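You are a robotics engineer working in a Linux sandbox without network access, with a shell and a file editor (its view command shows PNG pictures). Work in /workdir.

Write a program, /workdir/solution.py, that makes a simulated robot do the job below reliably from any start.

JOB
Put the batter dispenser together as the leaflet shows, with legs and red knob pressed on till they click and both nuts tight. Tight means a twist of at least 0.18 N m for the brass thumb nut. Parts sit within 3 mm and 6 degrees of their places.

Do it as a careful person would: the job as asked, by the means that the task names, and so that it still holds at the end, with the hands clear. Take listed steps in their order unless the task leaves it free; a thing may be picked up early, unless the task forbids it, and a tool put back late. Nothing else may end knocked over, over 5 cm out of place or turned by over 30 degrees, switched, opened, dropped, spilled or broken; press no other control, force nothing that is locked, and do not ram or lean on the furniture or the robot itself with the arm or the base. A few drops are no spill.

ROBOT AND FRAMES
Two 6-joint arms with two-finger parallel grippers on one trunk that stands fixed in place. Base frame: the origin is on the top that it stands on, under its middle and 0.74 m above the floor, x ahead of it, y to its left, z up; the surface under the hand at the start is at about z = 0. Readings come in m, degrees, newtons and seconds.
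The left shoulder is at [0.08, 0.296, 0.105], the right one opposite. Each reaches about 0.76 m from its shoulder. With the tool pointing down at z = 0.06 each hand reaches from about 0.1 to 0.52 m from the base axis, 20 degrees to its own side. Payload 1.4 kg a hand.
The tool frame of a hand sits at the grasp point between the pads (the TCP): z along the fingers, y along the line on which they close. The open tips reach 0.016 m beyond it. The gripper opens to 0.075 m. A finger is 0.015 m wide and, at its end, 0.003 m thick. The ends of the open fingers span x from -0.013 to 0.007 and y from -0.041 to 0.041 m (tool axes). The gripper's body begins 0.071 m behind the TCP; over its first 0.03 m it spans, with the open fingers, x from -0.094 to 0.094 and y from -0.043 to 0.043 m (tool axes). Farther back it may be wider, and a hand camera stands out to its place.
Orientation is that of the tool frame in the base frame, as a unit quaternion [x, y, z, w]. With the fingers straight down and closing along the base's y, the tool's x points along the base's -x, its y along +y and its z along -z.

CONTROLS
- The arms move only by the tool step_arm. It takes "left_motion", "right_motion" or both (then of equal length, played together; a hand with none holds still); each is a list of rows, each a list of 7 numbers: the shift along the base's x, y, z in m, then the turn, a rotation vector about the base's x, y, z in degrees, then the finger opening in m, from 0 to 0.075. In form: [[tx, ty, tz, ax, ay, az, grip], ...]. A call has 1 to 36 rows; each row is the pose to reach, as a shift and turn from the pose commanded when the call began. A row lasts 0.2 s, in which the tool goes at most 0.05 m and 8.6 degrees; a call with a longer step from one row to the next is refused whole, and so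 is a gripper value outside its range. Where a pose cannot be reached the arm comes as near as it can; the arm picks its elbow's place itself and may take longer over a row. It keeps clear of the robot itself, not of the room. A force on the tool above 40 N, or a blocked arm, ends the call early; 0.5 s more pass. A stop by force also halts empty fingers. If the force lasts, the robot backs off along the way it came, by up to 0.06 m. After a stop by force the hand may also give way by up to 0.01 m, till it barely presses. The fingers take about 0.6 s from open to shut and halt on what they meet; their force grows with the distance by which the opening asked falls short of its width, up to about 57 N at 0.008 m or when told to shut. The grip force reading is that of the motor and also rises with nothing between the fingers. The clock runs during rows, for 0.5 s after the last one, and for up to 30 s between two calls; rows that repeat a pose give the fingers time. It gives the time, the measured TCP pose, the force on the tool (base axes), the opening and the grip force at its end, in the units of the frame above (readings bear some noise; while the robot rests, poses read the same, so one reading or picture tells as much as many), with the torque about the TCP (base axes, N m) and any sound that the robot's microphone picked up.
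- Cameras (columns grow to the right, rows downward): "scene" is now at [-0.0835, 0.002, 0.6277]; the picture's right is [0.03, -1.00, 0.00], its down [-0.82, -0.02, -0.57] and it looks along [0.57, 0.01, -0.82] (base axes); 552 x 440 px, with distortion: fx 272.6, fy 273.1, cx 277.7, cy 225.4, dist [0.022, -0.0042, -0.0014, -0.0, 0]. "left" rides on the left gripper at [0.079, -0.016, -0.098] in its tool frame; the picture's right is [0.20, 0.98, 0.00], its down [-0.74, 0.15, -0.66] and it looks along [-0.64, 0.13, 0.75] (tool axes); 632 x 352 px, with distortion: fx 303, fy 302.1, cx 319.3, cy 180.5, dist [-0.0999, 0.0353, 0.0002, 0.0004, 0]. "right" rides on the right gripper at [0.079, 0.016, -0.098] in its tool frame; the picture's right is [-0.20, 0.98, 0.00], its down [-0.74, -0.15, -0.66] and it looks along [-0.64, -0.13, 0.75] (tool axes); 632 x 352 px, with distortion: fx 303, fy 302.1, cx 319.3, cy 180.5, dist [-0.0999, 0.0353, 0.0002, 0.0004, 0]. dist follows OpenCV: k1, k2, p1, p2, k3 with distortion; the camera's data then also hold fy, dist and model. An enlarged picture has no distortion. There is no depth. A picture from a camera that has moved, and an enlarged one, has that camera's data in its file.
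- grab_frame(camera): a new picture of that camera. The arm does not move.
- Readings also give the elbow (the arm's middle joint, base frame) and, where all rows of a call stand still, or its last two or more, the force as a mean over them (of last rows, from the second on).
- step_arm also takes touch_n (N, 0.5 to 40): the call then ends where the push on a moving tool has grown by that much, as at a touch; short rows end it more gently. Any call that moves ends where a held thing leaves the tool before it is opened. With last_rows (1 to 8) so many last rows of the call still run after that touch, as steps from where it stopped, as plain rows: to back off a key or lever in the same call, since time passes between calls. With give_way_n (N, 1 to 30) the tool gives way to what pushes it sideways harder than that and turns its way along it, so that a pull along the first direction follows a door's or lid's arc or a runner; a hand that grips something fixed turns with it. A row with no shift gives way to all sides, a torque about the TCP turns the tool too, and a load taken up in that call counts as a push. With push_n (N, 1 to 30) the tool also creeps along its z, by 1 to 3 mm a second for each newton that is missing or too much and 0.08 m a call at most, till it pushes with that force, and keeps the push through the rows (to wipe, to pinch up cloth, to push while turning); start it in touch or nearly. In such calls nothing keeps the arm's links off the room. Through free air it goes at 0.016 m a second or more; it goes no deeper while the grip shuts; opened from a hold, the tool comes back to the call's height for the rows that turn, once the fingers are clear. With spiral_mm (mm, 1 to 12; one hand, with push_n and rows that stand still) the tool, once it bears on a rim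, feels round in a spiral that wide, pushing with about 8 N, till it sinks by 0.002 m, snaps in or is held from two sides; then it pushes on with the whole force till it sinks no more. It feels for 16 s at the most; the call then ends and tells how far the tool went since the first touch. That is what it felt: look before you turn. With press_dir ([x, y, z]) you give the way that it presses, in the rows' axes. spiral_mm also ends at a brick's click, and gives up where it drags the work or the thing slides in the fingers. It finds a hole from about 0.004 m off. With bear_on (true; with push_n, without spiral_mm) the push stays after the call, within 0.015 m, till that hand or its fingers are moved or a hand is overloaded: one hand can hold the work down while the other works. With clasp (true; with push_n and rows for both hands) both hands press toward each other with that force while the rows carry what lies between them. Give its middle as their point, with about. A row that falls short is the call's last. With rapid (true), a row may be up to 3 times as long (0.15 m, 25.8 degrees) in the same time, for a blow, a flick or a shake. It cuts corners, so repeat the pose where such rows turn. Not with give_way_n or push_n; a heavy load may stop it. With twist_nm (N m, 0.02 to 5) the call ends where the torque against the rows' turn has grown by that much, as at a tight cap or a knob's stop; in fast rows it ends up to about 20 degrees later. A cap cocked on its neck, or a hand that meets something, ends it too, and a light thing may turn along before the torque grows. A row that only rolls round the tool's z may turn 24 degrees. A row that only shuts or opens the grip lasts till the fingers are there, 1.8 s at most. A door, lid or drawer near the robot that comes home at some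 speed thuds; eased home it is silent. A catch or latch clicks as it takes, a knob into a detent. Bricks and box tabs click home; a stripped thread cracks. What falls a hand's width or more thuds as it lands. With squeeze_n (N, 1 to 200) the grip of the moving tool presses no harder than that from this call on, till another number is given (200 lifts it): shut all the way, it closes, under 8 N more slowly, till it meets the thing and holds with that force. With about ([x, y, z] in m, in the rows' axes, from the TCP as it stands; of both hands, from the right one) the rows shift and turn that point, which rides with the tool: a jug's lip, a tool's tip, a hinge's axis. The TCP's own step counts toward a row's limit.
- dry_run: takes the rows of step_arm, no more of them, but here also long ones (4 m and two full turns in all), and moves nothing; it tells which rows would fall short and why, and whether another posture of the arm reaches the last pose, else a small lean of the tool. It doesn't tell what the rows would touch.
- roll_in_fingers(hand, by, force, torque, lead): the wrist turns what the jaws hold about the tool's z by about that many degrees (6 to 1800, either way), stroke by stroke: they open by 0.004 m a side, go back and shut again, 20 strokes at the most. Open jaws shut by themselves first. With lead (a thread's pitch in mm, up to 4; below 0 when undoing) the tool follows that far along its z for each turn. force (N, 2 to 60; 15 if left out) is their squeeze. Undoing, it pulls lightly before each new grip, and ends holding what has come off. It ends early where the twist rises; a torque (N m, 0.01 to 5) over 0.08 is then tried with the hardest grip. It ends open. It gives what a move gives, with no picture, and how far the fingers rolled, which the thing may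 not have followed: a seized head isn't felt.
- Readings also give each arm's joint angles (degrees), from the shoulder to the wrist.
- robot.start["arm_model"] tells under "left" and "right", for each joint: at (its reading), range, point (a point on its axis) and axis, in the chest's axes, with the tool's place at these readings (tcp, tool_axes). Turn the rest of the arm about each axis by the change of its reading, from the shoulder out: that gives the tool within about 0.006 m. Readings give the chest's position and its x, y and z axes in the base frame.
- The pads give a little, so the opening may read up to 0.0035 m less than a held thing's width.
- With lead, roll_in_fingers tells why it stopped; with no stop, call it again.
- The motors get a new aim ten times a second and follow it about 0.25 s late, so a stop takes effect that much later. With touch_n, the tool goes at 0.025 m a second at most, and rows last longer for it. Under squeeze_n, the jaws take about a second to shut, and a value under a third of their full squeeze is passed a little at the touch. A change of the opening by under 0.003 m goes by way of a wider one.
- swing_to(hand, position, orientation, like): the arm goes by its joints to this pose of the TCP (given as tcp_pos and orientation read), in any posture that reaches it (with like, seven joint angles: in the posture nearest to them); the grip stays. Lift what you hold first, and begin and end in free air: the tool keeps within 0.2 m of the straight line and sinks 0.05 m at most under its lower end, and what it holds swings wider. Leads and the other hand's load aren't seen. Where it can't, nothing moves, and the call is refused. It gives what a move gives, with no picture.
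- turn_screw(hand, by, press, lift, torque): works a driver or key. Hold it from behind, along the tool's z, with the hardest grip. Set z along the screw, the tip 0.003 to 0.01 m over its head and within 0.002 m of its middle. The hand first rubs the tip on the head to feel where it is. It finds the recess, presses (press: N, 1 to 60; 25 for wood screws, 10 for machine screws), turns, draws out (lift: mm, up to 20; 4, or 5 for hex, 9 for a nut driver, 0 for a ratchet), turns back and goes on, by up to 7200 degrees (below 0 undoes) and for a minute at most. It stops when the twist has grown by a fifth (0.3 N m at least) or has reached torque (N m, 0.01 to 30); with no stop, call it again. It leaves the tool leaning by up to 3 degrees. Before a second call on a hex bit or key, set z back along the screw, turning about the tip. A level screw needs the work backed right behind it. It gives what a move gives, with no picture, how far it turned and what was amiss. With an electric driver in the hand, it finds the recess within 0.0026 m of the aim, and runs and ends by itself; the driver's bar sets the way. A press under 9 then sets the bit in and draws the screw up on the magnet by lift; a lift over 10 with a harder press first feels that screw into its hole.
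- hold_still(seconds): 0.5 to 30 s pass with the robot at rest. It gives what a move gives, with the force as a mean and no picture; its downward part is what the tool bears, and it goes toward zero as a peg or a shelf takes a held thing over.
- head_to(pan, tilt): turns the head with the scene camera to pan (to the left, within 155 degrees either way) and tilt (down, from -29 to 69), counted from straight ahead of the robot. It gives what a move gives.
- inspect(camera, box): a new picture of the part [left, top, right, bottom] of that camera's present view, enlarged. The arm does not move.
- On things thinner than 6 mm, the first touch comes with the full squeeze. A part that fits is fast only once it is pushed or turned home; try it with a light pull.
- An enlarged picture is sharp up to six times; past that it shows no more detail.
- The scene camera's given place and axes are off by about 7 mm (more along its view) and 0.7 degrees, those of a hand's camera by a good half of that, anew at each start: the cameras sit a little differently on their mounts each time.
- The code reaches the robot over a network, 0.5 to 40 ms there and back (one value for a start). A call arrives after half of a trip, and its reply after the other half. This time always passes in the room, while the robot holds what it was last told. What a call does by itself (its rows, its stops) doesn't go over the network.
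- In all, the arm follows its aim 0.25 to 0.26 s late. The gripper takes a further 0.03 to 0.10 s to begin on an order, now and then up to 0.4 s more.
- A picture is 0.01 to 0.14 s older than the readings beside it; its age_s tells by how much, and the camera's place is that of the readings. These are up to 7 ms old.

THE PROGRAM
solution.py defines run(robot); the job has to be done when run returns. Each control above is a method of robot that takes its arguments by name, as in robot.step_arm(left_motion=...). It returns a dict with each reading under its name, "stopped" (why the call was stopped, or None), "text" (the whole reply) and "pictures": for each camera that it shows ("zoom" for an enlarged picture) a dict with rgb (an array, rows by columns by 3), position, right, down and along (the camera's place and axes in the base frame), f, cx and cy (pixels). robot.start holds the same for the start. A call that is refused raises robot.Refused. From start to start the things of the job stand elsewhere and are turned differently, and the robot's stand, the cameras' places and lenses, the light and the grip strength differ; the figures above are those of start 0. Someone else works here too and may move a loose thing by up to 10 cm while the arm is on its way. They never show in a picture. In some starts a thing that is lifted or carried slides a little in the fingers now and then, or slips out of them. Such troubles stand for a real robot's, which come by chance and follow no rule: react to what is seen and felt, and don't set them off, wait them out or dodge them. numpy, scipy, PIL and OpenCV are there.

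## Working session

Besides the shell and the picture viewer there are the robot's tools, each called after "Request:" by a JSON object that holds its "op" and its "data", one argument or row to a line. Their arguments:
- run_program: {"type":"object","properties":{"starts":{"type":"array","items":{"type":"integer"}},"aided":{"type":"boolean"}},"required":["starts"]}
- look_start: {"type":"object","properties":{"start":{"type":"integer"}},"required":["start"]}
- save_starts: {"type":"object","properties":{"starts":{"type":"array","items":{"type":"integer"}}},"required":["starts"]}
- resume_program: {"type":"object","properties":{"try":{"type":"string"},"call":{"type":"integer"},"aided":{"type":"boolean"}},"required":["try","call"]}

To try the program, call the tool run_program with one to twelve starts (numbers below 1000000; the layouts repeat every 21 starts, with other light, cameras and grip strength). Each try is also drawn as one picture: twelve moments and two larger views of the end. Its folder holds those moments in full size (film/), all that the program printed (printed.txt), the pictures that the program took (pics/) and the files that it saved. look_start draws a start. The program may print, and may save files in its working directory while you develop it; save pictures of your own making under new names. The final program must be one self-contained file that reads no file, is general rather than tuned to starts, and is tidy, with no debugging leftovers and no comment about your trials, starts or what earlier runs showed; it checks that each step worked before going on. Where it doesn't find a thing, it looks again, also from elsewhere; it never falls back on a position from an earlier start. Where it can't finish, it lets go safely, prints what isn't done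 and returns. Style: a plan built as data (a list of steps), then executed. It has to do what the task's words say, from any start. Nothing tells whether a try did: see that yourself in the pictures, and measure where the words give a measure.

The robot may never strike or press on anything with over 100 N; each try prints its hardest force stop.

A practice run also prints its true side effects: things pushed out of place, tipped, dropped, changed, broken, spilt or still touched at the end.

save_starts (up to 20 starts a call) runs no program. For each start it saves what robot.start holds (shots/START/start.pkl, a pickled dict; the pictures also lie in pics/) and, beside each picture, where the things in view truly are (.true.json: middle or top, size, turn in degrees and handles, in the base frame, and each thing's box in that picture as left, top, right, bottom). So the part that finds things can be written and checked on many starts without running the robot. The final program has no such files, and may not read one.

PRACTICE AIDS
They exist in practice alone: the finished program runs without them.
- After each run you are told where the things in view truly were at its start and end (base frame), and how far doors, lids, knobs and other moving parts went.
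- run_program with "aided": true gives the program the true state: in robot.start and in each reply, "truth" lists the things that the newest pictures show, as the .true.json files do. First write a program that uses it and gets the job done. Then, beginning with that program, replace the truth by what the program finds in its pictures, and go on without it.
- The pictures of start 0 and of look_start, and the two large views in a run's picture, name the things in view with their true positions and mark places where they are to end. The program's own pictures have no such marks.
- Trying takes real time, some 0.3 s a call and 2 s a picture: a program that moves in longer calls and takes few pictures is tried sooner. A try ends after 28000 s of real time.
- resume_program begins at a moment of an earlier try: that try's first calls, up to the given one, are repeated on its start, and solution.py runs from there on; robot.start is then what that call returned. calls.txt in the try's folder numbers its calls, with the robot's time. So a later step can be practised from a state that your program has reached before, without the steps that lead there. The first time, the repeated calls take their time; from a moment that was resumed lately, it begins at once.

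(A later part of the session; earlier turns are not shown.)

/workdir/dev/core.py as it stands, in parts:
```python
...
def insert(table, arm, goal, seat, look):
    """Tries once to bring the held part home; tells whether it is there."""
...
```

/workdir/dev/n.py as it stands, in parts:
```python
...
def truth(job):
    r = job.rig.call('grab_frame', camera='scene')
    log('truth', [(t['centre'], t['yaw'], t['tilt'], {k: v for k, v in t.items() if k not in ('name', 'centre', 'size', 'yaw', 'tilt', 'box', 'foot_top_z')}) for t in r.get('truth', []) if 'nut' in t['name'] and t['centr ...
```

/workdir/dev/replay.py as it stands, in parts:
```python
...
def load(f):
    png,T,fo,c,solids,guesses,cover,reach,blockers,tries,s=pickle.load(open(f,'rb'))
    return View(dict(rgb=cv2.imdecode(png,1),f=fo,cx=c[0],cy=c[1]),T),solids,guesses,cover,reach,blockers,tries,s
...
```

```bash
cd /workdir && cat tools/lg.py tools/wide.py tools/ov.py dev/hook.py dev/full.py dev/replay.py; python3 tools/lg.py 034_start45 "STEP 12" "ZZZ" | head -80
```

```text
import sys,glob,re
# lg.py RUN [from] [to] [mode] : compact log; mode s = summary (scores inline, only last moves), f = full
d=sorted(glob.glob('/workdir/runs/'+sys.argv[1]+'*'))[-1]; L=open(d+'/log.txt').read().split('\n'); a=sys.argv[2:]+['']*3
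i=next((k for k,l in enumerate(L) if a[0] and re.search(a[0],l)),0); j=next((k for k,l in enumerate(L) if k>i and a[1] and re.search(a[1],l)),len(L)); L=[re.sub(' +',' ',l) for l in L[i:j+1]]
if a[2]=='f': print('\n'.join(l[:170] for l in L)); sys.exit()
row=[]
for k,l in enumerate(L):
    m=re.match(r'\[.*?\] see (\d+) (\w)\w* (\w+) ([\d.]+) \d+ \((\S+) (\S+) (\S+)',l)
    if m:
        off=sum(float(x)**2 for x in m.groups()[4:])**.5
        row.append((m[1]+':' if not row else '')+f"{m[2]}{m[4][1:]}/{off:.0f}"); continue
    if ' mv ' in l and k+2<len(L) and ' mv ' in L[k+1] and ' mv ' in L[k+2] and ' mv ' in L[min(k+3,len(L)-1)]: continue
    if ' mv ' in l and k+1<len(L) and ' see ' in L[k+1] and 'placed' not in ' '.join(L[k:k+8]): continue
    if 'checkpoint' in l: continue
    print((' '.join(row)+' | ' if row else '')+re.sub(r' M\(.*?\)','',l)[:150]); row=[]
if row: print(' '.join(row))
import sys,glob,json,cv2,numpy as np
# wide.py RUN cols scale from to : wide-angle hand/scene pictures between two call numbers
d=sorted(glob.glob('/workdir/runs/'+sys.argv[1]+'*'))[-1]; cols,sc=int(sys.argv[2]),float(sys.argv[3]); ims=[]
for f in sorted(glob.glob(d+'/pics/*_zoom.json'),key=lambda f:int(f.split('/')[-1].split('_')[0])):
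    n=int(f.split('/')[-1].split('_')[0]); j=json.load(open(f))
    if int(sys.argv[4])<=n<=int(sys.argv[5]):
        im=cv2.imread(f[:-4]+'png')
        if j['f']/im.shape[1]<.55 and (len(sys.argv)>6 or im.shape[1]/im.shape[0]>1.5):
            im=cv2.resize(im,None,fx=sc,fy=sc,interpolation=cv2.INTER_AREA); cv2.putText(im,str(n),(3,16),0,.55,(0,255,255),2); ims.append(im)
h=max(i.shape[0] for i in ims); w=max(i.shape[1] for i in ims); M=np.zeros((-(-len(ims)//cols)*h,cols*w,3),np.uint8)
for k,i in enumerate(ims): M[k//cols*h:k//cols*h+i.shape[0],k%cols*w:k%cols*w+i.shape[1]]=i
cv2.imwrite('/workdir/v/a.png',M); print(M.shape)
import sys,glob,cv2,numpy as np
# ov.py RUN cols scale n1 n2-n3 ... -> v/a.png
d=sorted(glob.glob('/workdir/runs/'+sys.argv[1]+'*'))[-1]; cols,sc=int(sys.argv[2]),float(sys.argv[3]); ns=[]
for a in sys.argv[4:]:
    p=a.split('-'); ns+=range(int(p[0]),int(p[-1])+1)
ims=[cv2.imread(f'{d}/ov/{n:03d}.jpg') for n in ns]; ims=[cv2.resize(i,None,fx=sc,fy=sc,interpolation=cv2.INTER_AREA if sc<1 else cv2.INTER_CUBIC) for i in ims if i is not None]
h=max(i.shape[0] for i in ims); w=max(i.shape[1] for i in ims); M=np.zeros((-(-len(ims)//cols)*h,cols*w,3),np.uint8)
for k,i in enumerate(ims): M[k//cols*h:k//cols*h+i.shape[0],k%cols*w:k%cols*w+i.shape[1]]=i
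cv2.imwrite('/workdir/v/a.png',M)
# ---- development hook
import os, pickle, time
np.set_printoptions(precision=2, suppress=True, linewidth=170)
DEV = dict(calls=0, n=0, rig=None, tag='')
os.makedirs('ov', exist_ok=True)
LOG = open('log.txt', 'w')
def log(*a): print(f"[{DEV['calls']} {DEV['rig'].state['time_s']:.0f}s]", *a, file=LOG, flush=True)
def mm(d): return np.r_[np.asarray(d)[:3] * 1e3, np.asarray(d)[3:]]
def kindof(solids):
    if solids and solids[0].__class__ is Hull and len(solids) > 1 and not any(solids is v for v in SHAPES.values()): return f'grp{len(solids)}'
    for k, v in SHAPES.items():
        if solids is v: return k
    return f'{len(solids)}solids'
_call = Rig.call
def call(self, control, **a):
    DEV['rig'] = self; r = _call(self, control, **a); DEV['calls'] += 1
    if control == 'inspect': DEV['cam'] = a['camera']
    extra = {k: v for k, v in r.items() if not k.startswith(('left_', 'right_', 'chest', 'head pan')) and k not in ('pictures', 'text', 'truth', 'time_s', 'stopped', 'stops so far') and 'joints allow' not in k and 'it has an f' not in k}
    if r.get('truth'): DEV.setdefault('truth', {})[DEV['calls']] = r['truth']
    if extra or r['stopped']: log('   reply', control, r['stopped'], extra)
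    return r
Rig.call = call
_locate = View.locate
def snap(view, solids, T, blockers, label):
    DEV['n'] += 1
    im = (255 * (view.rgb[..., ::-1] / 255) ** .75).astype(np.uint8).copy()
    e = view.outline(solids, T, blockers)
    if len(e.point):
        uv, n, _ = view.project(e, T); d, q = view.match(uv, n, e.dark, 2)
        for p, a, b in zip(uv, d, q):
            x, y = int(p[0]), int(p[1]); im[y:y + 2, x:x + 2] = (0, 255, 0) if b > .3 and abs(a) < 1.2 else (0, 0, 255)
    name = f"{DEV['n']:03d} {getattr(view, 'cam', '?')} {kindof(solids)} {label}"
    cv2.putText(im, name, (3, 16), 0, .55, (0, 255, 255), 2); cv2.imwrite(f"ov/{DEV['n']:03d}.jpg", im)
    return name, e
def locate(self, solids, guesses, cover, reach, blockers=(), tries=3):
    s = _locate(self, solids, guesses, cover, reach, blockers, tries)
    name, e = snap(self, solids, s.T, blockers, f'{s.score:.2f}')
    c = e.point.mean(0) if len(e.point) else np.zeros(3)
    log('   see', name, len(e.point), f1(mm(between(guesses[0] @ pose(c), s.T @ pose(c)))))
    pickle.dump((cv2.imencode('.png', self.rgb)[1], self.T, self.f, self.centre, solids, guesses, cover, reach, blockers, tries, s), open(f"ov/{DEV['n']:03d}.pkl", 'wb')) if DEV.get('keep') else 0
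    return s
View.locate = locate
def checkpoint(job, name):
    rig = job.rig; robot, rig.robot = rig.robot, None; pics = rig.state.pop('pictures', None)
    pickle.dump((job, DEV['calls'], DEV['n']), open(f'{name}.pkl', 'wb')); rig.robot = robot; log('checkpoint', name, DEV['calls'])
def restore(robot, path):
    job, DEV['calls'], DEV['n'] = pickle.load(open(path, 'rb')); job.rig.robot = robot; job.rig.state.update(robot.start); DEV['rig'] = job.rig
    return job
def f1(v, n=1): return '(' + ' '.join(f'{x:.{n}f}' for x in v) + ')'
def st(arm):
    g = DEV.get('goal'); d = f1(mm(between(g, arm.tool() @ arm.grip))) if g is not None and arm.held else ''
    return f"{d} F{f1(arm.value('wrist_force'))} M{f1(arm.value('ft_torque'), 2)} a-r{f1(mm(between(arm.read, arm.aim))[:3])} w{arm.value('gripper_width') * 1e3:.1f}"
def wrapfn(name, before=None, after=None, owner=core):
    f = getattr(owner, name)
    def g(*a, **k):
        b = before(*a, **k) if before else None
        r = f(*a, **k)
        if after: after(r, b, *a, **k)
        return r
    setattr(owner, name, g)
    if owner is core: globals()[name] = g
def setgoal(g): DEV['goal'] = g
wrapfn('send', after=lambda r, b, arm, poses, *a, **k: log('  mv', len(poses), st(arm)) if DEV.get('goal') is not None else 0, owner=Arm)
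wrapfn('line_up', before=lambda t, arm, goal, *a: setgoal(goal))
wrapfn('release', before=lambda arm: setgoal(None))
wrapfn('measure', before=lambda t, arm, *a: arm.grip, after=lambda r, b, t, arm, *a: log('measured', r, st(arm).split('F')[0], 'slid', f1(mm(between(b, arm.grip))), 'local', f1(mm(between(inv(arm.local) @ arm.tool(), arm.tool())))))
wrapfn('fetch', before=lambda j, th, h: log('HOLD', th.kind, f'{h.merit:.2f}', h.arm.name, f'{tilt_of(h.grasp):.0f}', h.turns, f1(th.T[:3, 3] * 1e3, 0)),
       after=lambda r, b, j, th, h: log('picked', st(h.arm), 'off', f1(mm(between(inv(pose(R=rz(h.turns[0])) @ h.grasp), h.arm.grip)))), owner=Job)
wrapfn('put_by', before=lambda j, th, *a: log('PUTBY', th.kind), after=lambda r, b, j, th, *a: log('put by', r, f1(th.T[:3, 3] * 1e3, 0)), owner=Job)
wrapfn('take_over', before=lambda t, g, h: log('TAKEOVER', h.arm.name, f'{h.merit:.2f} {tilt_of(h.grasp):.0f}'), after=lambda r, b, t, g, h: log('taken', st(h.arm)))
wrapfn('widest_swing', after=lambda r, b, *a: log('SWING', r[0].name, r[2], round(90 - lean(r[1]) + 90)))
wrapfn('miss', before=lambda t, th: log('MISS', th.kind), owner=Table)
wrapfn('follow', after=lambda r, b, arm, *a, **k: log('stroke', r, st(arm)) if 'twist_nm' in k else 0, owner=Arm)
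_init = Setback.__init__
def sinit(self, *a): _init(self, *a); log('SETBACK', *a); setgoal(None); pickle.dump(DEV.get('truth'), open('truth.pkl', 'wb'))
Setback.__init__ = sinit
wrapfn('find_standing', after=lambda r, b, t, th, *a: log('placed', None if r is None else f1(mm(between(th.T, r)))))
wrapfn('enter', after=lambda r, b, arm, g, e: log('entered', r, f'{(height(arm, g) - e) * 1e3:.1f}'))
_look = Camera.look
def look(self, *a):
    v = _look(self, *a); v.cam = self.name; return v
Camera.look = look
def play(job, last=99):
    DEV['keep'] = 1; DEV['rig'] = job.rig; attempts = Counter()
    while left := [step for step in PLAN[:last] if job.count(step.what) < step.count]:
        step = left[0]; i = PLAN.index(step); attempts[step] += 1
        if attempts[step] == 1: log('STEP', i, step.title)
        if attempts[step] > ATTEMPTS: print('FAILED', i); checkpoint(job, 'fail'); job.give_up(); return
        try: step.action(job, step.what); checkpoint(job, f's{i}')
        except Setback as e: print(i, str(e)[:70]); job.recover(); checkpoint(job, f'x{DEV["calls"]}')
    print('DONE')
def resume(robot, path):
    job = restore(robot, '/workdir/runs/' + path + '.pkl')
    for a in job.rig.arms: a.read = a.reading()
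    for t in job.table.things: t.__dict__.setdefault('sure', True)
    return job
def run(robot):
    play(Job(robot))
from u import *
# replay.py RUNGLOB [n...] : refit saved locate calls, report changes
def load(f):
    png,T,fo,c,solids,guesses,cover,reach,blockers,tries,s=pickle.load(open(f,'rb'))
    return View(dict(rgb=cv2.imdecode(png,1),f=fo,cx=c[0],cy=c[1]),T),solids,guesses,cover,reach,blockers,tries,s
if __name__=='__main__':
  for d in sorted(glob.glob('/workdir/runs/'+sys.argv[1]+'*')):
    out=[]
    for f in sorted(glob.glob(d+'/ov/*.pkl')):
        n=int(f[-7:-4])
        if sys.argv[2:] and str(n) not in sys.argv[2:]: continue
        v,solids,g,cover,reach,b,tries,s=load(f); r=v.locate(solids,g,cover,reach,b,tries)
        c=pose(np.mean([x.centre for x in solids],0)); dd=between(s.T@c,r.T@c)
        out.append(f"{n}:{s.score:.2f}>{r.score:.2f}({norm(dd[:3])*1e3:.1f})") if norm(dd[:3])>.0007 or abs(s.score-r.score)>.03 else 0
    print(d[-12:],' '.join(out))
[729 1247s] STEP 12 set nut 2 on its stud
333:r.37/8 r.20/11 r.25/28 | [772 1318s] SETBACK can't find the nut
[811 1374s] SETBACK can't find the nut
[850 1430s] SETBACK can't find the nut
[889 1484s] SETBACK can't find the nut
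[928 1541s] SETBACK can't find the nut
[967 1595s] SETBACK can't find the nut
```

```bash
cd /workdir && python3 tools/wide.py 034_start45 4 0.6 729 772 all; python3 - <<'E'
import pickle,sys
sys.path.insert(0,'/workdir/dev')
t=pickle.load(open('/workdir/runs/034_start45/truth.pkl','rb'))
seen=set()
for k,v in t.items():
    for o in v:
        if 'nut' in o.get('name',''):
            s=(o['name'],str([round(x,2) for x in o.get('middle',o.get('top',[]))]))
            if s not in seen: seen.add(s); print(k,s)
E
```

```text
1 ('brass thumb nut', '[]')Traceback (most recent call last):
  File "/workdir/tools/wide.py", line 10, in <module>
    h=max(i.shape[0] for i in ims); w=max(i.shape[1] for i in ims); M=np.zeros((-(-len(ims)//cols)*h,cols*w,3),np.uint8)
ValueError: max() iterable argument is empty
```

```bash
cd /workdir && ls runs/034_start45 runs/034_start45/pics | head -60; ls runs/034_start45/pics | tail; python3 - <<'E'
import pickle,sys
t=pickle.load(open('/workdir/runs/034_start45/truth.pkl','rb'))
print(t[1])
E
cat src/40_robot.py
```

```text
runs/034_start45:
calls.txt
fail.pkl
film
film.png
log.txt
ov
pics
printed.txt
s0.pkl
s1.pkl
s10.pkl
s11.pkl
s2.pkl
s3.pkl
s4.pkl
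s5.pkl
s6.pkl
s7.pkl
s8.pkl
s9.pkl
solution.py
truth.pkl
x772.pkl
x811.pkl
x850.pkl
x889.pkl
x928.pkl
x967.pkl

runs/034_start45/pics:
000_left.json
000_left.png
000_right.json
000_right.png
000_scene.json
000_scene.png
007_zoom.json
007_zoom.png
008_zoom.json
008_zoom.png
010_zoom.json
010_zoom.png
011_zoom.json
011_zoom.png
012_zoom.json
012_zoom.png
013_zoom.json
013_zoom.png
015_zoom.json
015_zoom.png
016_zoom.json
016_zoom.png
018_zoom.json
018_zoom.png
019_zoom.json
019_zoom.png
020_zoom.json
020_zoom.png
022_zoom.json
993_zoom.json
993_zoom.png
994_zoom.json
994_zoom.png
995_zoom.json
995_zoom.png
996_zoom.json
996_zoom.png
998_zoom.json
998_zoom.png
[{'name': 'dispenser base', 'centre': [0.417, -0.23, 0.012], 'size': [0.172, 0.164, 0.024], 'yaw': -166.0, 'tilt': 0, 'foot_top_z': [0.0, 0.024]}, {'name': 'drip cup', 'centre': [0.35, 0.188, 0.018], 'size': [0.054, 0.054, 0.036], 'yaw': 168.0, 'tilt': 0, 'foot_top_z': [0.0, 0.036]}, {'name': 'carrier ring', 'centre': [0.195, -0.032, 0.014], 'size': [0.15, 0.143, 0.028], 'yaw': -104.0, 'tilt': 0, 'foot_top_z': [0.0, 0.028]}, {'name': 'batter funnel', 'centre': [0.434, -0.483, 0.07], 'size': [0.207, 0.142, 0.134], 'yaw': -113.0, 'tilt': 0, 'foot_top_z': [0.003, 0.137]}, {'name': 'valve plunger', 'centre': [0.436, -0.029, 0.078], 'size': [0.02, 0.02, 0.148], 'yaw': -95.0, 'tilt': 0, 'foot_top_z': [0.004, 0.152]}, {'name': 'guide bar', 'centre': [0.181, -0.27, 0.005], 'size': [0.142, 0.02, 0.01], 'yaw': 44.0, 'tilt': 0, 'foot_top_z': [0.0, 0.01]}, {'name': 'dispenser leg', 'centre': [0.449, 0.115, 0.075], 'size': [0.012, 0.012, 0.13], 'yaw': -95.0, 'tilt': 0, 'foot_top_z': [0.01, 0.14]}, {'name': 'dispenser leg', 'centre': [0.445, 0.067, 0.075], 'size': [0.012, 0.012, 0.13], 'yaw': -95.0, 'tilt': 0, 'foot_top_z': [0.01,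 0.14]}, {'name': 'dispenser leg', 'centre': [0.441, 0.019, 0.075], 'size': [0.012, 0.012, 0.13], 'yaw': -95.0, 'tilt': 0, 'foot_top_z': [0.01, 0.14]}, {'name': 'brass thumb nut', 'centre': [0.155, -0.498, 0.007], 'size': [0.026, 0.026, 0.013], 'yaw': -57.0, 'tilt': 0, 'foot_top_z': [0.0, 0.013]}, {'name': 'red plunger knob', 'centre': [0.282, -0.652, 0.013], 'size': [0.03, 0.03, 0.025], 'yaw': -77.0, 'tilt': 0, 'foot_top_z': [0.0, 0.025]}, {'name': 'funnel rest', 'centre': [0.452, -0.442, 0.038], 'size': [0.128, 0.128, 0.075], 'yaw': -103.0, 'tilt': 0, 'foot_top_z': [0.0, 0.075]}, {'name': 'dispenser leaflet', 'centre': [0.631, 0.136, 0.133], 'size': [0.42, 0.193, 0.265], 'yaw': -90.0, 'tilt': 0, 'foot_top_z': [0.0, 0.265]}, {'name': 'drying block', 'centre': [0.443, 0.043, 0.011], 'size': [0.2, 0.056, 0.022], 'yaw': -95.0, 'tilt': 0, 'foot_top_z': [0.0, 0.022]}]
# ---------------------------------------------------------------- the robot

OPEN = 0.075
ROW_SHIFT, ROW_TURN, ROWS_PER_CALL = 0.04, 8.0, 36
JOINT_WEIGHT = np.array([1, 1, 0.8, 0.5, 0.4, 0.25])


class Camera:
    """Takes enlarged pictures round a point."""

    def __init__(self, rig, name):
        self.rig, self.name = rig, name
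        self.lens = rig.state["pictures"][name]
        self.size = np.array(self.lens["rgb"].shape[1::-1])

    def spot(self, point):
        """Pixel of a point in the full picture, and its depth."""
        c = apply(inv(self.pose()), point)
        depth = max(c[2], 0.01)
        ray = c[:2] / depth
        squared = min(ray @ ray, 1.5)
        k1, k2 = self.lens.get("dist", (0, 0))[:2]
        centre = np.array([self.lens["cx"], self.lens["cy"]])
        return centre + ray * (1 + k1 * squared + k2 * squared ** 2) * self.lens["f"], depth

    def look(self, point, width):
        """A view that is at least `width` wide and high at the point."""
        uv, depth = self.spot(point)
        half = self.size / 2 * np.clip(width * self.lens["f"] / depth / self.size.min(), 1 / 6, 1)
        uv = np.clip(uv, half, self.size - half)
        frame = [int(round(v)) for v in np.r_[uv - half, uv + half]]
        picture = self.rig.call("inspect", camera=self.name, box=frame)["pictures"]["zoom"]
        self.note(camera_pose(picture))
        return View(picture, self.pose())

    def whole(self):
        return Camera.look(self, apply(self.pose(), UP), 9)


class Head(Camera):
    """The scene camera; `error` leads from its given pose to its true one."""

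    def __init__(self, rig):
        super().__init__(rig, "scene")
        self.given, self.error, self.pan = camera_pose(self.lens), pose(), None

    def pose(self):
        return self.given @ self.error

    def note(self, given):
        self.given = given

    def turn(self, pan):
        """Turns the head and returns its whole view."""
        if pan != self.pan:
            self.rig.call("head_to", pan=float(pan), tilt=56.0)
            self.pan = pan
        return self.whole()

    def look(self, point, width):
        uv, depth = self.spot(point)
        if min(*uv, *(self.size - uv)) < min(0.4 * width * self.lens["f"] / depth, 60):
            self.turn(35 * np.sign(point[1]) * (abs(point[1]) > 0.25))
        return super().look(point, width)


class Arm(Camera):
    """An arm with its hand camera. Its true pose is that of the read joint angles plus constant
    offsets, shifted as a whole; `error` holds these nine numbers, `local` what they miss just here."""

    def __init__(self, rig, name, side):
        super().__init__(rig, name)
        self.side, self.error, self.local = side, np.zeros(9), pose()
        self.read = self.aim = self.reading()
        self.given_mount = self.mount = inv(self.read) @ camera_pose(self.lens)
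        self.opening, self.held, self.grip = OPEN, None, None
        self.records, self.barred = [], []

    def value(self, name):
        return self.rig.state[f"{self.name}_{name}"]

    def reading(self):
        return pose(self.value("tcp_pos"), Rotation.from_quat(self.value("orientation")).as_matrix())

    def note(self, given):
        self.read = given @ inv(self.given_mount)

    def q(self):
        return joints(self.side, self.read)

    def frames(self, q, error=None):
        error = self.error if error is None else error
        shift = self.local @ pose(error[6:])
        return [shift @ T for T in chain(self.side, q + error[:6])]

    def tool(self):
        return self.frames(self.q())[3]

    def aimed(self):
        return self.frames(joints(self.side, self.aim))[3]

    def pose(self):
        return self.tool() @ self.mount

    def solve(self, T):
        """Joint readings that bring the tool truly to pose T."""
        return joints(self.side, inv(self.local @ pose(self.error[6:])) @ T) - self.error[:6]

    def balls(self, q, opening):
        """Balls that fill the arm's links, and balls that fill the hand."""
        *links, tool = self.frames(q)
        finger = FINGER_BALLS + [0, opening / 2, 0, 0]
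        hand = np.vstack([finger, finger * [1, -1, 1, 1], HAND_BALLS, CAMERA_BALLS * [1, self.side, 1, 1]])
        placed = [np.c_[apply(T, b[:, :3]), b[:, 3]] for T, b in zip(links + [tool], LINK_BALLS + (hand,))]
        return np.vstack(placed[:3]), placed[3]

    def blockers(self, camera):
        """What of this arm may hide things from a camera."""
        links, hand = self.balls(self.q(), self.opening)
        body = hand[2 * len(FINGER_BALLS):]
        rough = [Balls(links[:len(LINK_BALLS[0])])] if camera is self else [Balls(links), Balls(body)]
        return rough + moved(fingers(self.value("gripper_width")) + [PALM], self.tool())

    def learn(self, sight, T):
        """Refits the error to all sights so far; this one is of something known to stand at T."""
        self.records.append((self.q(), inv(self.pose()) @ sight.T, T, sight.info))
        spread = np.r_[2, 2, 2, 4, 4, 4, 0.015, 0.015, 0.015]

        def misfit(error):
            return np.array([untwist(inv(T) @ self.frames(q, error)[3] @ self.mount @ seen)
                             for q, seen, T, _ in self.records])

        weights = np.array([blurred(info, doubt(0.5, 0.15)) for *_, info in self.records])
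        for _ in range(3):
            off = misfit(self.error)
            J = np.dstack([(misfit(self.error + d) - off) * 1e3 for d in np.diag(spread * 1e-3)])
            w = weights / (1 + np.einsum("ni,nij,nj->n", off, weights, off) / 30)[:, None, None] ** 0.5
            normal = np.einsum("nia,nij,njb->ab", J, w, J) + np.eye(9)
            pull = np.einsum("nia,nij,nj->a", J, w, off) + self.error / spread
            self.error = self.error - np.linalg.solve(normal, pull) * spread

    def send(self, poses, openings=None, **options):
        """Plays poses, given as the arm reads them, as rows; tells whether a twist has ended them."""
        openings = [self.opening] * len(poses) if openings is None else openings
        for first in range(0, len(poses), ROWS_PER_CALL):
            part = list(zip(poses, openings))[first:first + ROWS_PER_CALL]
            rows = [[*map(float, between(self.aim, T)), float(opening)] for T, opening in part]
            reply = self.rig.call("step_arm", **{self.name + "_motion": rows}, **options)
            self.read, (self.aim, self.opening) = self.reading(), part[-1]
            why = reply["stopped"] or next((key for key in reply if key.startswith(self.name + " hand")), None)
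            if why:
                self.aim = self.read
                if "torque grew" in why:
                    return True
                self.barred.append(joints(self.side, poses[-1]))
                raise Setback(why)
        return False

    def trust(self, q):
        """1 for joint readings far from those on the way to which the arm was once stopped, 0 at those."""
        return np.nanmin([1] + [norm((q - bad) * JOINT_WEIGHT) / 25 for bad in self.barred])

    def follow(self, qs, speed=1.0, **options):
        """Goes through joint readings that lie close together, easing in and out."""
        qs = np.array([joints(self.side, self.aim), *qs])
        if np.isnan(qs).any():
            raise Setback(f"the {self.name} arm can't reach there")
        poses = [chain(self.side, q)[3] for q in qs]
        steps = np.array([between(A, B) for A, B in zip(poses, poses[1:])])
        lengths = np.max([norm(steps[:, :3], axis=1) / ROW_SHIFT, norm(steps[:, 3:], axis=1) / ROW_TURN,
                          abs(np.diff(qs, axis=0)).max(1) / 12], axis=0)
        way = np.r_[0, np.cumsum(lengths + 1e-9)]
        count = int(way[-1] / speed) + 3
        pace = np.minimum(np.minimum(np.arange(1, count + 1), np.arange(count, 0, -1)) / 2.5, 1)
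        marks = np.cumsum(pace) / pace.sum() * way[-1]
        rows = np.array([np.interp(marks, way, column) for column in qs.T]).T
        return self.send([chain(self.side, q)[3] for q in rows], **options)

    def glide(self, T, speed=0.4, **options):
        """Moves the tool along a straight line to its true pose T."""
        return self.follow([self.solve(P) for P in line(self.aimed(), T, 0.01, 3)], speed, **options)

    def shift(self, T, speed=0.25, **options):
        """Like glide, but keeps the offset by which the soft arm now stands beside its aim."""
        return self.glide(shifted(self.aimed(), between(self.tool(), T)), speed, **options)

    def settle(self, T, within=1.2 * MM):
        """Corrects the aim until the tool has come to rest at T, but doesn't force it there."""
        start = self.aim
        for _ in range(5):
            off = between(self.tool(), T)
            if norm(off[:3]) < within and norm(off[3:]) < 0.5:
                break
            if norm(between(start, shifted(self.aim, off))[:3]) > 0.012 or norm(off[3:]) > 6:
                self.barred.append(self.q())
                raise Setback(f"something is in the {self.name} hand's way")
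            self.send([shifted(self.aim, 0.9 * off)] * 3)

    def jaws(self, opening, **options):
        self.send([self.aim] * 2, [opening] * 2, **options)


class Rig:
    """The robot and its latest readings."""

    def __init__(self, robot):
        self.robot, self.state, self.heard = robot, dict(robot.start), ""
        self.head = Head(self)
        self.arms = [Arm(self, "left", 1), Arm(self, "right", -1)]

    def call(self, control, **arguments):
        try:
            reply = getattr(self.robot, control)(**arguments)
        except self.robot.Refused as refusal:
            raise Setback(str(refusal))
        self.state.update(reply)
        self.heard += str(reply.get("heard", ""))
        return reply

    def clicked(self):
        return "snap" in self.heard or "click" in self.heard

    def other(self, arm):
        return self.arms[arm is self.arms[0]]
```

```bash
cd /workdir && grep -n "" runs/034_start45/calls.txt | sed -n '770,830p' | cut -c1-150; ls runs/034_start45/pics | sort -n | awk -F_ '$1>725 && $1<800' | grep png | tr '\n' ' '; ls shots | head -30
```

```text
770:770 1314.0 s step_arm
771:771 1314.0 s inspect
772:772 1318.5 s step_arm
773:773 1320.0 s head_to
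774:774 1320.0 s inspect
775:775 1320.5 s inspect
776:776 1320.6 s inspect
777:777 1320.7 s inspect
778:778 1322.7 s head_to
779:779 1322.8 s inspect
780:780 1325.2 s head_to
781:781 1325.2 s inspect
782:782 1329.5 s step_arm
783:783 1329.5 s inspect
784:784 1331.6 s step_arm
785:785 1331.6 s inspect
786:786 1334.1 s step_arm
787:787 1334.1 s inspect
788:788 1336.3 s step_arm
789:789 1336.4 s inspect
790:790 1339.0 s step_arm
791:791 1339.0 s inspect
792:792 1341.2 s step_arm
793:793 1341.3 s inspect
794:794 1343.8 s step_arm
795:795 1343.8 s inspect
796:796 1348.0 s step_arm
797:797 1351.9 s step_arm
798:798 1352.0 s inspect
799:799 1354.2 s step_arm
800:800 1354.2 s inspect
801:801 1357.5 s step_arm
802:802 1357.5 s inspect
803:803 1359.6 s step_arm
804:804 1359.6 s inspect
805:805 1364.5 s step_arm
806:806 1364.6 s inspect
807:807 1367.4 s step_arm
808:808 1367.5 s inspect
809:809 1370.0 s step_arm
810:810 1370.0 s inspect
811:811 1374.4 s step_arm
812:812 1375.9 s head_to
813:813 1376.0 s inspect
814:814 1376.6 s inspect
815:815 1376.7 s inspect
816:816 1376.8 s inspect
817:817 1378.8 s head_to
818:818 1378.8 s inspect
819:819 1381.2 s head_to
820:820 1381.2 s inspect
821:821 1385.6 s step_arm
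822:822 1385.6 s inspect
823:823 1387.7 s step_arm
824:824 1387.7 s inspect
825:825 1390.1 s step_arm
826:826 1390.2 s inspect
827:827 1392.4 s step_arm
828:828 1392.4 s inspect
829:829 1395.0 s step_arm
830:830 1395.1 s inspect
726_zoom.png 733_zoom.png 739_zoom.png 744_zoom.png 750_zoom.png 755_zoom.png 761_zoom.png 767_zoom.png 773_zoom.png 778_zoom.png 786_zoom.png 787_zoom.png 788_zoom.png 789_zoom.png 790_zoom.png 791_zoom.png 792_zoom.png 793_zoom.png 794_zoom.png 798_zoom.png 0
1
10
11
12
14
15
16
17
18
19
2
3
4
5
6
7
8
9
```

View /workdir/runs/034_start45/film.png

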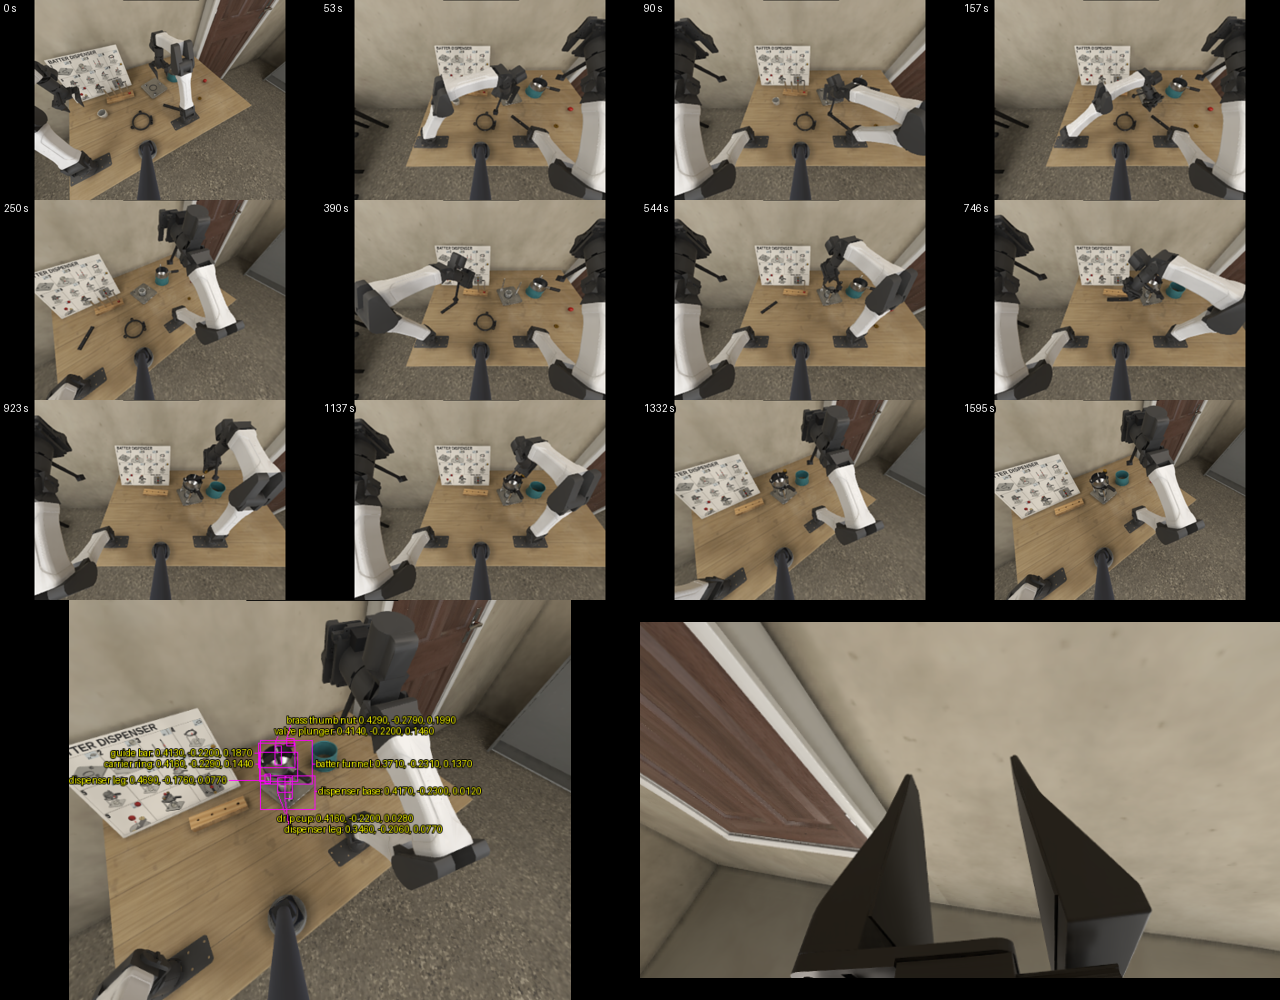

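```bash
cd /workdir && python3 tools/wide.py 034_start45 4 0.5 786 832 all
```

```text
(1110, 1264, 3)
```

View /workdir/v/a.png

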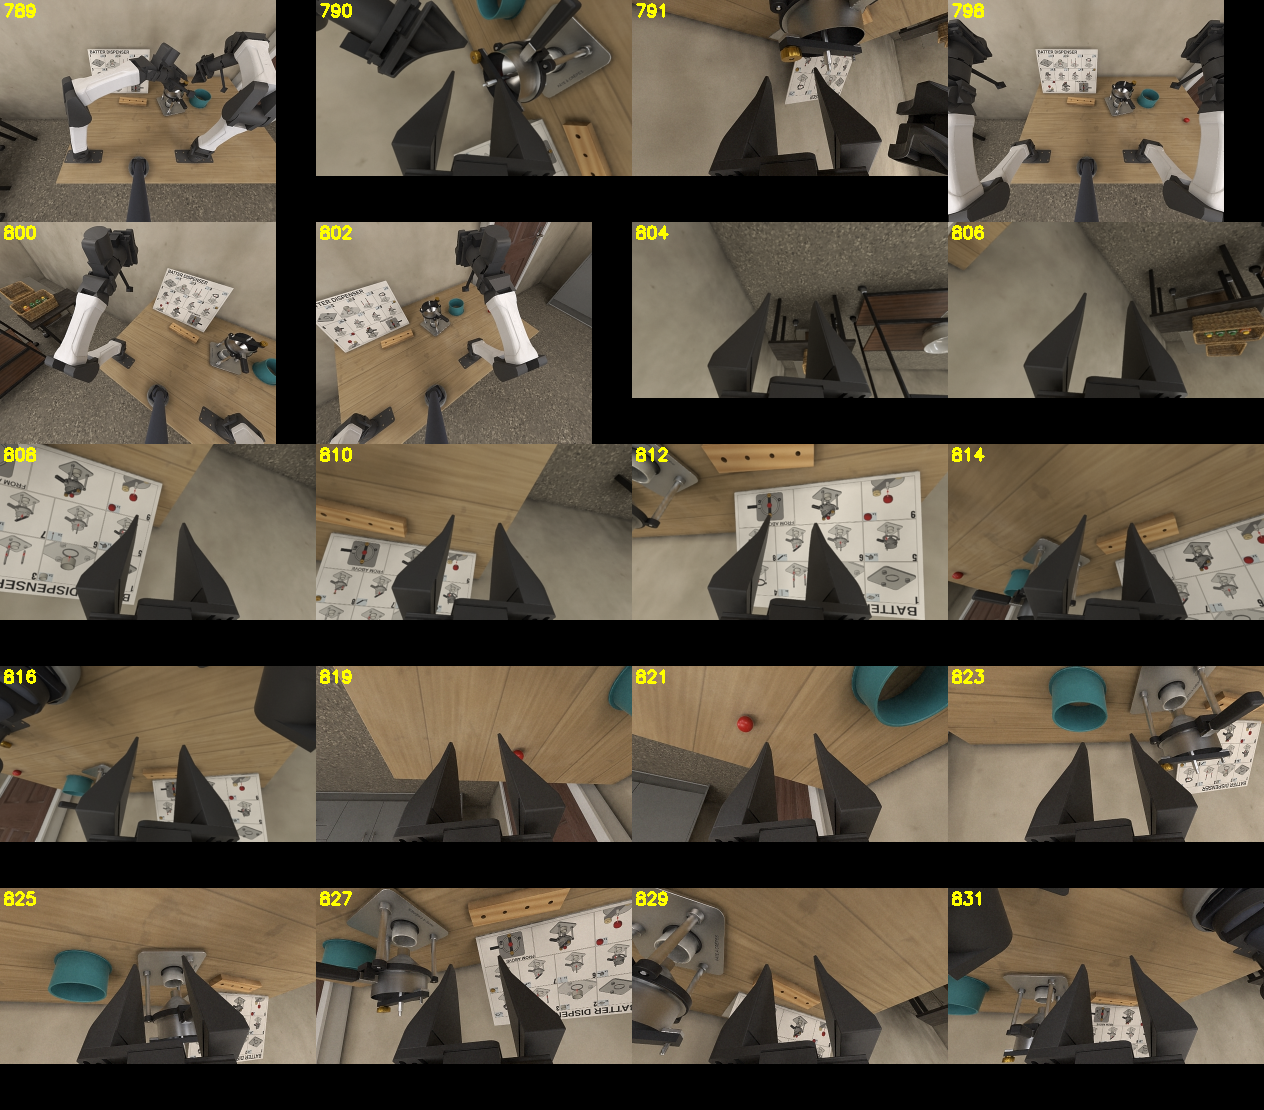

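```bash
cd /workdir && python3 - <<'E'
import cv2,numpy as np
d='runs/034_start45/pics/'
a=cv2.imread(d+'816_zoom.png'); b=cv2.imread(d+'789_zoom.png')[220:400,330:552]; c=cv2.imread(d+'000_scene.png')[220:400,330:552]
b=cv2.resize(b,None,fx=2.8,fy=2.8,interpolation=cv2.INTER_CUBIC); c=cv2.resize(c,None,fx=2.8,fy=2.8,interpolation=cv2.INTER_CUBIC)
M=np.zeros((352+b.shape[0],1264,3),np.uint8); M[:352,:632]=a; M[352:,:b.shape[1]]=b; M[352:,632:632+c.shape[1]]=c
M[:352,632:]=cv2.imread(d+'819_zoom.png')
cv2.imwrite('v/a.png',M)
E
grep -n "HOLD nut" runs/034_start45/log.txt; sed -n 1,60p src/75_calibrate.py; grep -n "FEET\|MAST\|WALL\|LINK_BALLS" -A3 src/20_shapes.py | head -50
```

```text
483:[541 883s] HOLD nut 1.12 right 28 [230, 170] (154 -498 0)
# ---------------------------------------------------------------- getting ready

def rise(arm, top=0.235):
    """Lifts the hand straight up from where it stands, leaning it outward as far as the wrist needs."""
    T, qs, tilt = arm.tool(), [], 0
    out = rz(heading(T[:3, 3] - shoulder(arm.side)))
    for z in np.arange(T[2, 3], top, 0.008):
        for tilt in np.arange(tilt, 60, 0.5):
            q = arm.solve(pose([T[0, 3], T[1, 3], z], out @ ry(-tilt) @ out.T @ T[:3, :3]))
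            if slack(q) > min(4, slack(arm.q()) - 0.1):
                qs.append(q)
                break
    if qs:
        arm.follow(qs, 0.5)


def viewpoints(arm, point, swings, rolls=(0,), distances=(0.23, 0.28, 0.34, 0.42)):
    """Joint readings from which the hand camera looks past the fingertips at a point."""
    out, ray = heading(point - shoulder(arm.side)), unit([-0.45, 0.1 * arm.side, 0.89])
    for roll, swing, tilt, distance in product(rolls, swings, (8, 20, 32, 44), distances):
        R = tool_pose(point, out + swing, tilt)[:3, :3] @ Rotation.from_rotvec(roll * ray, degrees=True).as_matrix()
        q = arm.solve(pose(point - R @ (arm.mount[:3, 3] + distance * ray), R))
        if slack(q) > 8:
            yield q


def has_view(table, arm, q, point, others=(None,)):
    """Whether an arm is in the clear at q and sees a point, wherever the other arm is."""
    other = table.rig.other(arm)
    blockers, eye = table.solids([other.held]) + FEET + other.blockers(arm), (arm.frames(q)[3] @ arm.mount)[:3, 3]
    return arm.trust(q) > 0.5 and not hidden(point + 0.02 * unit(eye - point), eye, blockers) \
        and all(table.clearance(arm, [q], OPEN, other=other)[0][0] > 0.05 for other in others)


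def unlike(found, count):
    """Some of the joint readings, as unlike each other as can be."""
    chosen = found[:1]
    while len(chosen) < min(count, len(found)):
        chosen.append(max(found, key=lambda q: norm(q - np.array(chosen), axis=1).min()))
    return chosen[:1] + sorted(chosen[1:], key=lambda q: q[4])


def find_fingers(arm):
    """Finds how the camera sits on the hand from where it sees the fingers."""
    given, cover, shots = inv(arm.given_mount), carried(doubt((2.5, 2.5, 6), 0.25), arm.given_mount), []
    for opening in (0.03, OPEN):
        arm.jaws(opening)
        view = arm.look(apply(arm.tool(), [0, 0, -0.006]), 0.06)
        view.T = pose()
        shots.append((view, fingers(arm.value("gripper_width"))))
    first = [view.locate(solids, view.depths(given, 0.006), cover, 0.012, tries=6) for view, solids in shots]
    start = max(first, key=lambda s: s.score).T
    sights = [view.refine(solids, start, given, cover) for view, solids in shots]
    found = min(s.score for s in sights) > 0.42
    if found:
        arm.mount = inv(fuse(given, cover, sights))
    return found


def calibrate(table, arm):
236:LINK_BALLS = (ball_row((0, 0, 60, 45), (0, 0, 264, 55), 5),
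237-              ball_row((-55, 0, 40, 50), (-60, 0, 245, 42), 6),
238-              np.array([(0, 0, 30, 40), (-45, 0, 60, 36), (-78, 0, 74, 44)]) * MM)
239:FEET = [tube(0, 50, 0, 60, at=(-5, 0), weight=0)] \
240-    + [tube(0, 48, 0, 140, at=(60, y), weight=0) for y in (300, -300)] \
241-    + [box((10, 92), (y - 102, y + 102), (0, 6), weight=0) for y in (300, -300)]
242:MAST = Hull([(x + dx, y, z) for x, z in ((0, 60), (-170, 620)) for dx in (-22, 22) for y in (-22, 22)], weight=0)
243:WALL = box((730, 800), (-1000, 1000), (0, 1000), weight=0)
244-
245-Traceback (most recent call last):
  File "<stdin>", line 5, in <module>
ValueError: could not broadcast input array from shape (351,632,3) into shape (352,632,3)
```

```bash
cd /workdir && python3 - <<'E'
import cv2,numpy as np
d='runs/034_start45/pics/'
a=cv2.imread(d+'816_zoom.png'); b=cv2.imread(d+'789_zoom.png')[220:400,330:552]; c=cv2.imread(d+'000_scene.png')[220:400,330:552]
b=cv2.resize(b,None,fx=2.8,fy=2.8,interpolation=cv2.INTER_CUBIC); c=cv2.resize(c,None,fx=2.8,fy=2.8,interpolation=cv2.INTER_CUBIC)
M=np.zeros((352+b.shape[0],1264,3),np.uint8); M[:351,:632]=a; M[352:,:b.shape[1]]=b; M[352:,632:632+c.shape[1]]=c
M[:351,632:]=cv2.imread(d+'819_zoom.png')
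cv2.imwrite('v/a.png',M)
E
cd dev; python3 - <<'E'
import pickle,numpy as np
L=pickle.load(open('layouts.pkl','rb'))
print(type(L))
for k,v in (L.items() if isinstance(L,dict) else enumerate(L)):
    try:
        print(k,[ (n,np.round(T[:2,3],2).tolist()) for n,T in v if n in('nut','knob')])
    except Exception as e: print(k,str(v)[:300]); break
E
```

```text
<class 'dict'>
0 [('nut', [0.09, -0.14]), ('nut', [0.27, -0.26]), ('knob', [0.43, -0.09])]
1 [('nut', [0.23, -0.06]), ('nut', [0.28, -0.04]), ('knob', [0.16, -0.36])]
2 [('nut', [0.27, -0.21]), ('nut', [0.22, -0.09]), ('knob', [0.29, 0.1])]
3 [('nut', [0.16, -0.5]), ('knob', [0.28, -0.65]), ('nut', [0.12, -0.37])]
4 [('nut', [0.34, -0.36]), ('nut', [0.36, -0.21]), ('knob', [0.29, -0.21])]
5 [('nut', [0.43, -0.23]), ('nut', [0.27, -0.08]), ('knob', [0.13, -0.15])]
6 [('nut', [0.18, 0.06]), ('nut', [0.16, -0.04]), ('knob', [0.29, -0.25])]
7 [('nut', [0.31, -0.06]), ('nut', [0.14, 0.1]), ('knob', [0.32, 0.12])]
8 [('nut', [0.32, -0.2]), ('nut', [0.25, -0.08]), ('knob', [0.11, 0.14])]
9 [('nut', [0.35, -0.08]), ('nut', [0.23, -0.4]), ('knob', [0.33, 0.03])]
10 [('nut', [0.24, -0.36]), ('nut', [0.35, -0.13]), ('knob', [0.27, -0.01])]
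11 [('nut', [0.23, -0.23]), ('nut', [0.16, -0.42]), ('knob', [0.32, -0.28])]
12 [('nut', [0.38, -0.08]), ('nut', [0.46, -0.18]), ('knob', [0.13, -0.14])]
14 [('nut', [0.14, -0.12]), ('nut', [0.37, -0.03]), ('knob', [0.47, 0.07])]
15 [('nut', [0.19, -0.43]), ('nut', [0.2, -0.27]), ('knob', [0.55, -0.18])]
16 [('nut', [0.26, -0.16]), ('nut', [0.28, -0.41]), ('knob', [0.5, -0.01])]
17 [('nut', [0.2, -0.42]), ('nut', [0.26, -0.5]), ('knob', [0.27, -0.66])]
18 [('nut', [0.15, -0.01]), ('nut', [0.61, 0.04]), ('knob', [0.28, -0.05])]
19 [('nut', [0.05, -0.12]), ('nut', [0.19, -0.13]), ('knob', [0.12, -0.15])]
20 [('nut', [0.08, -0.11]), ('nut', [0.24, -0.08]), ('knob', [0.16, -0.14])]
```

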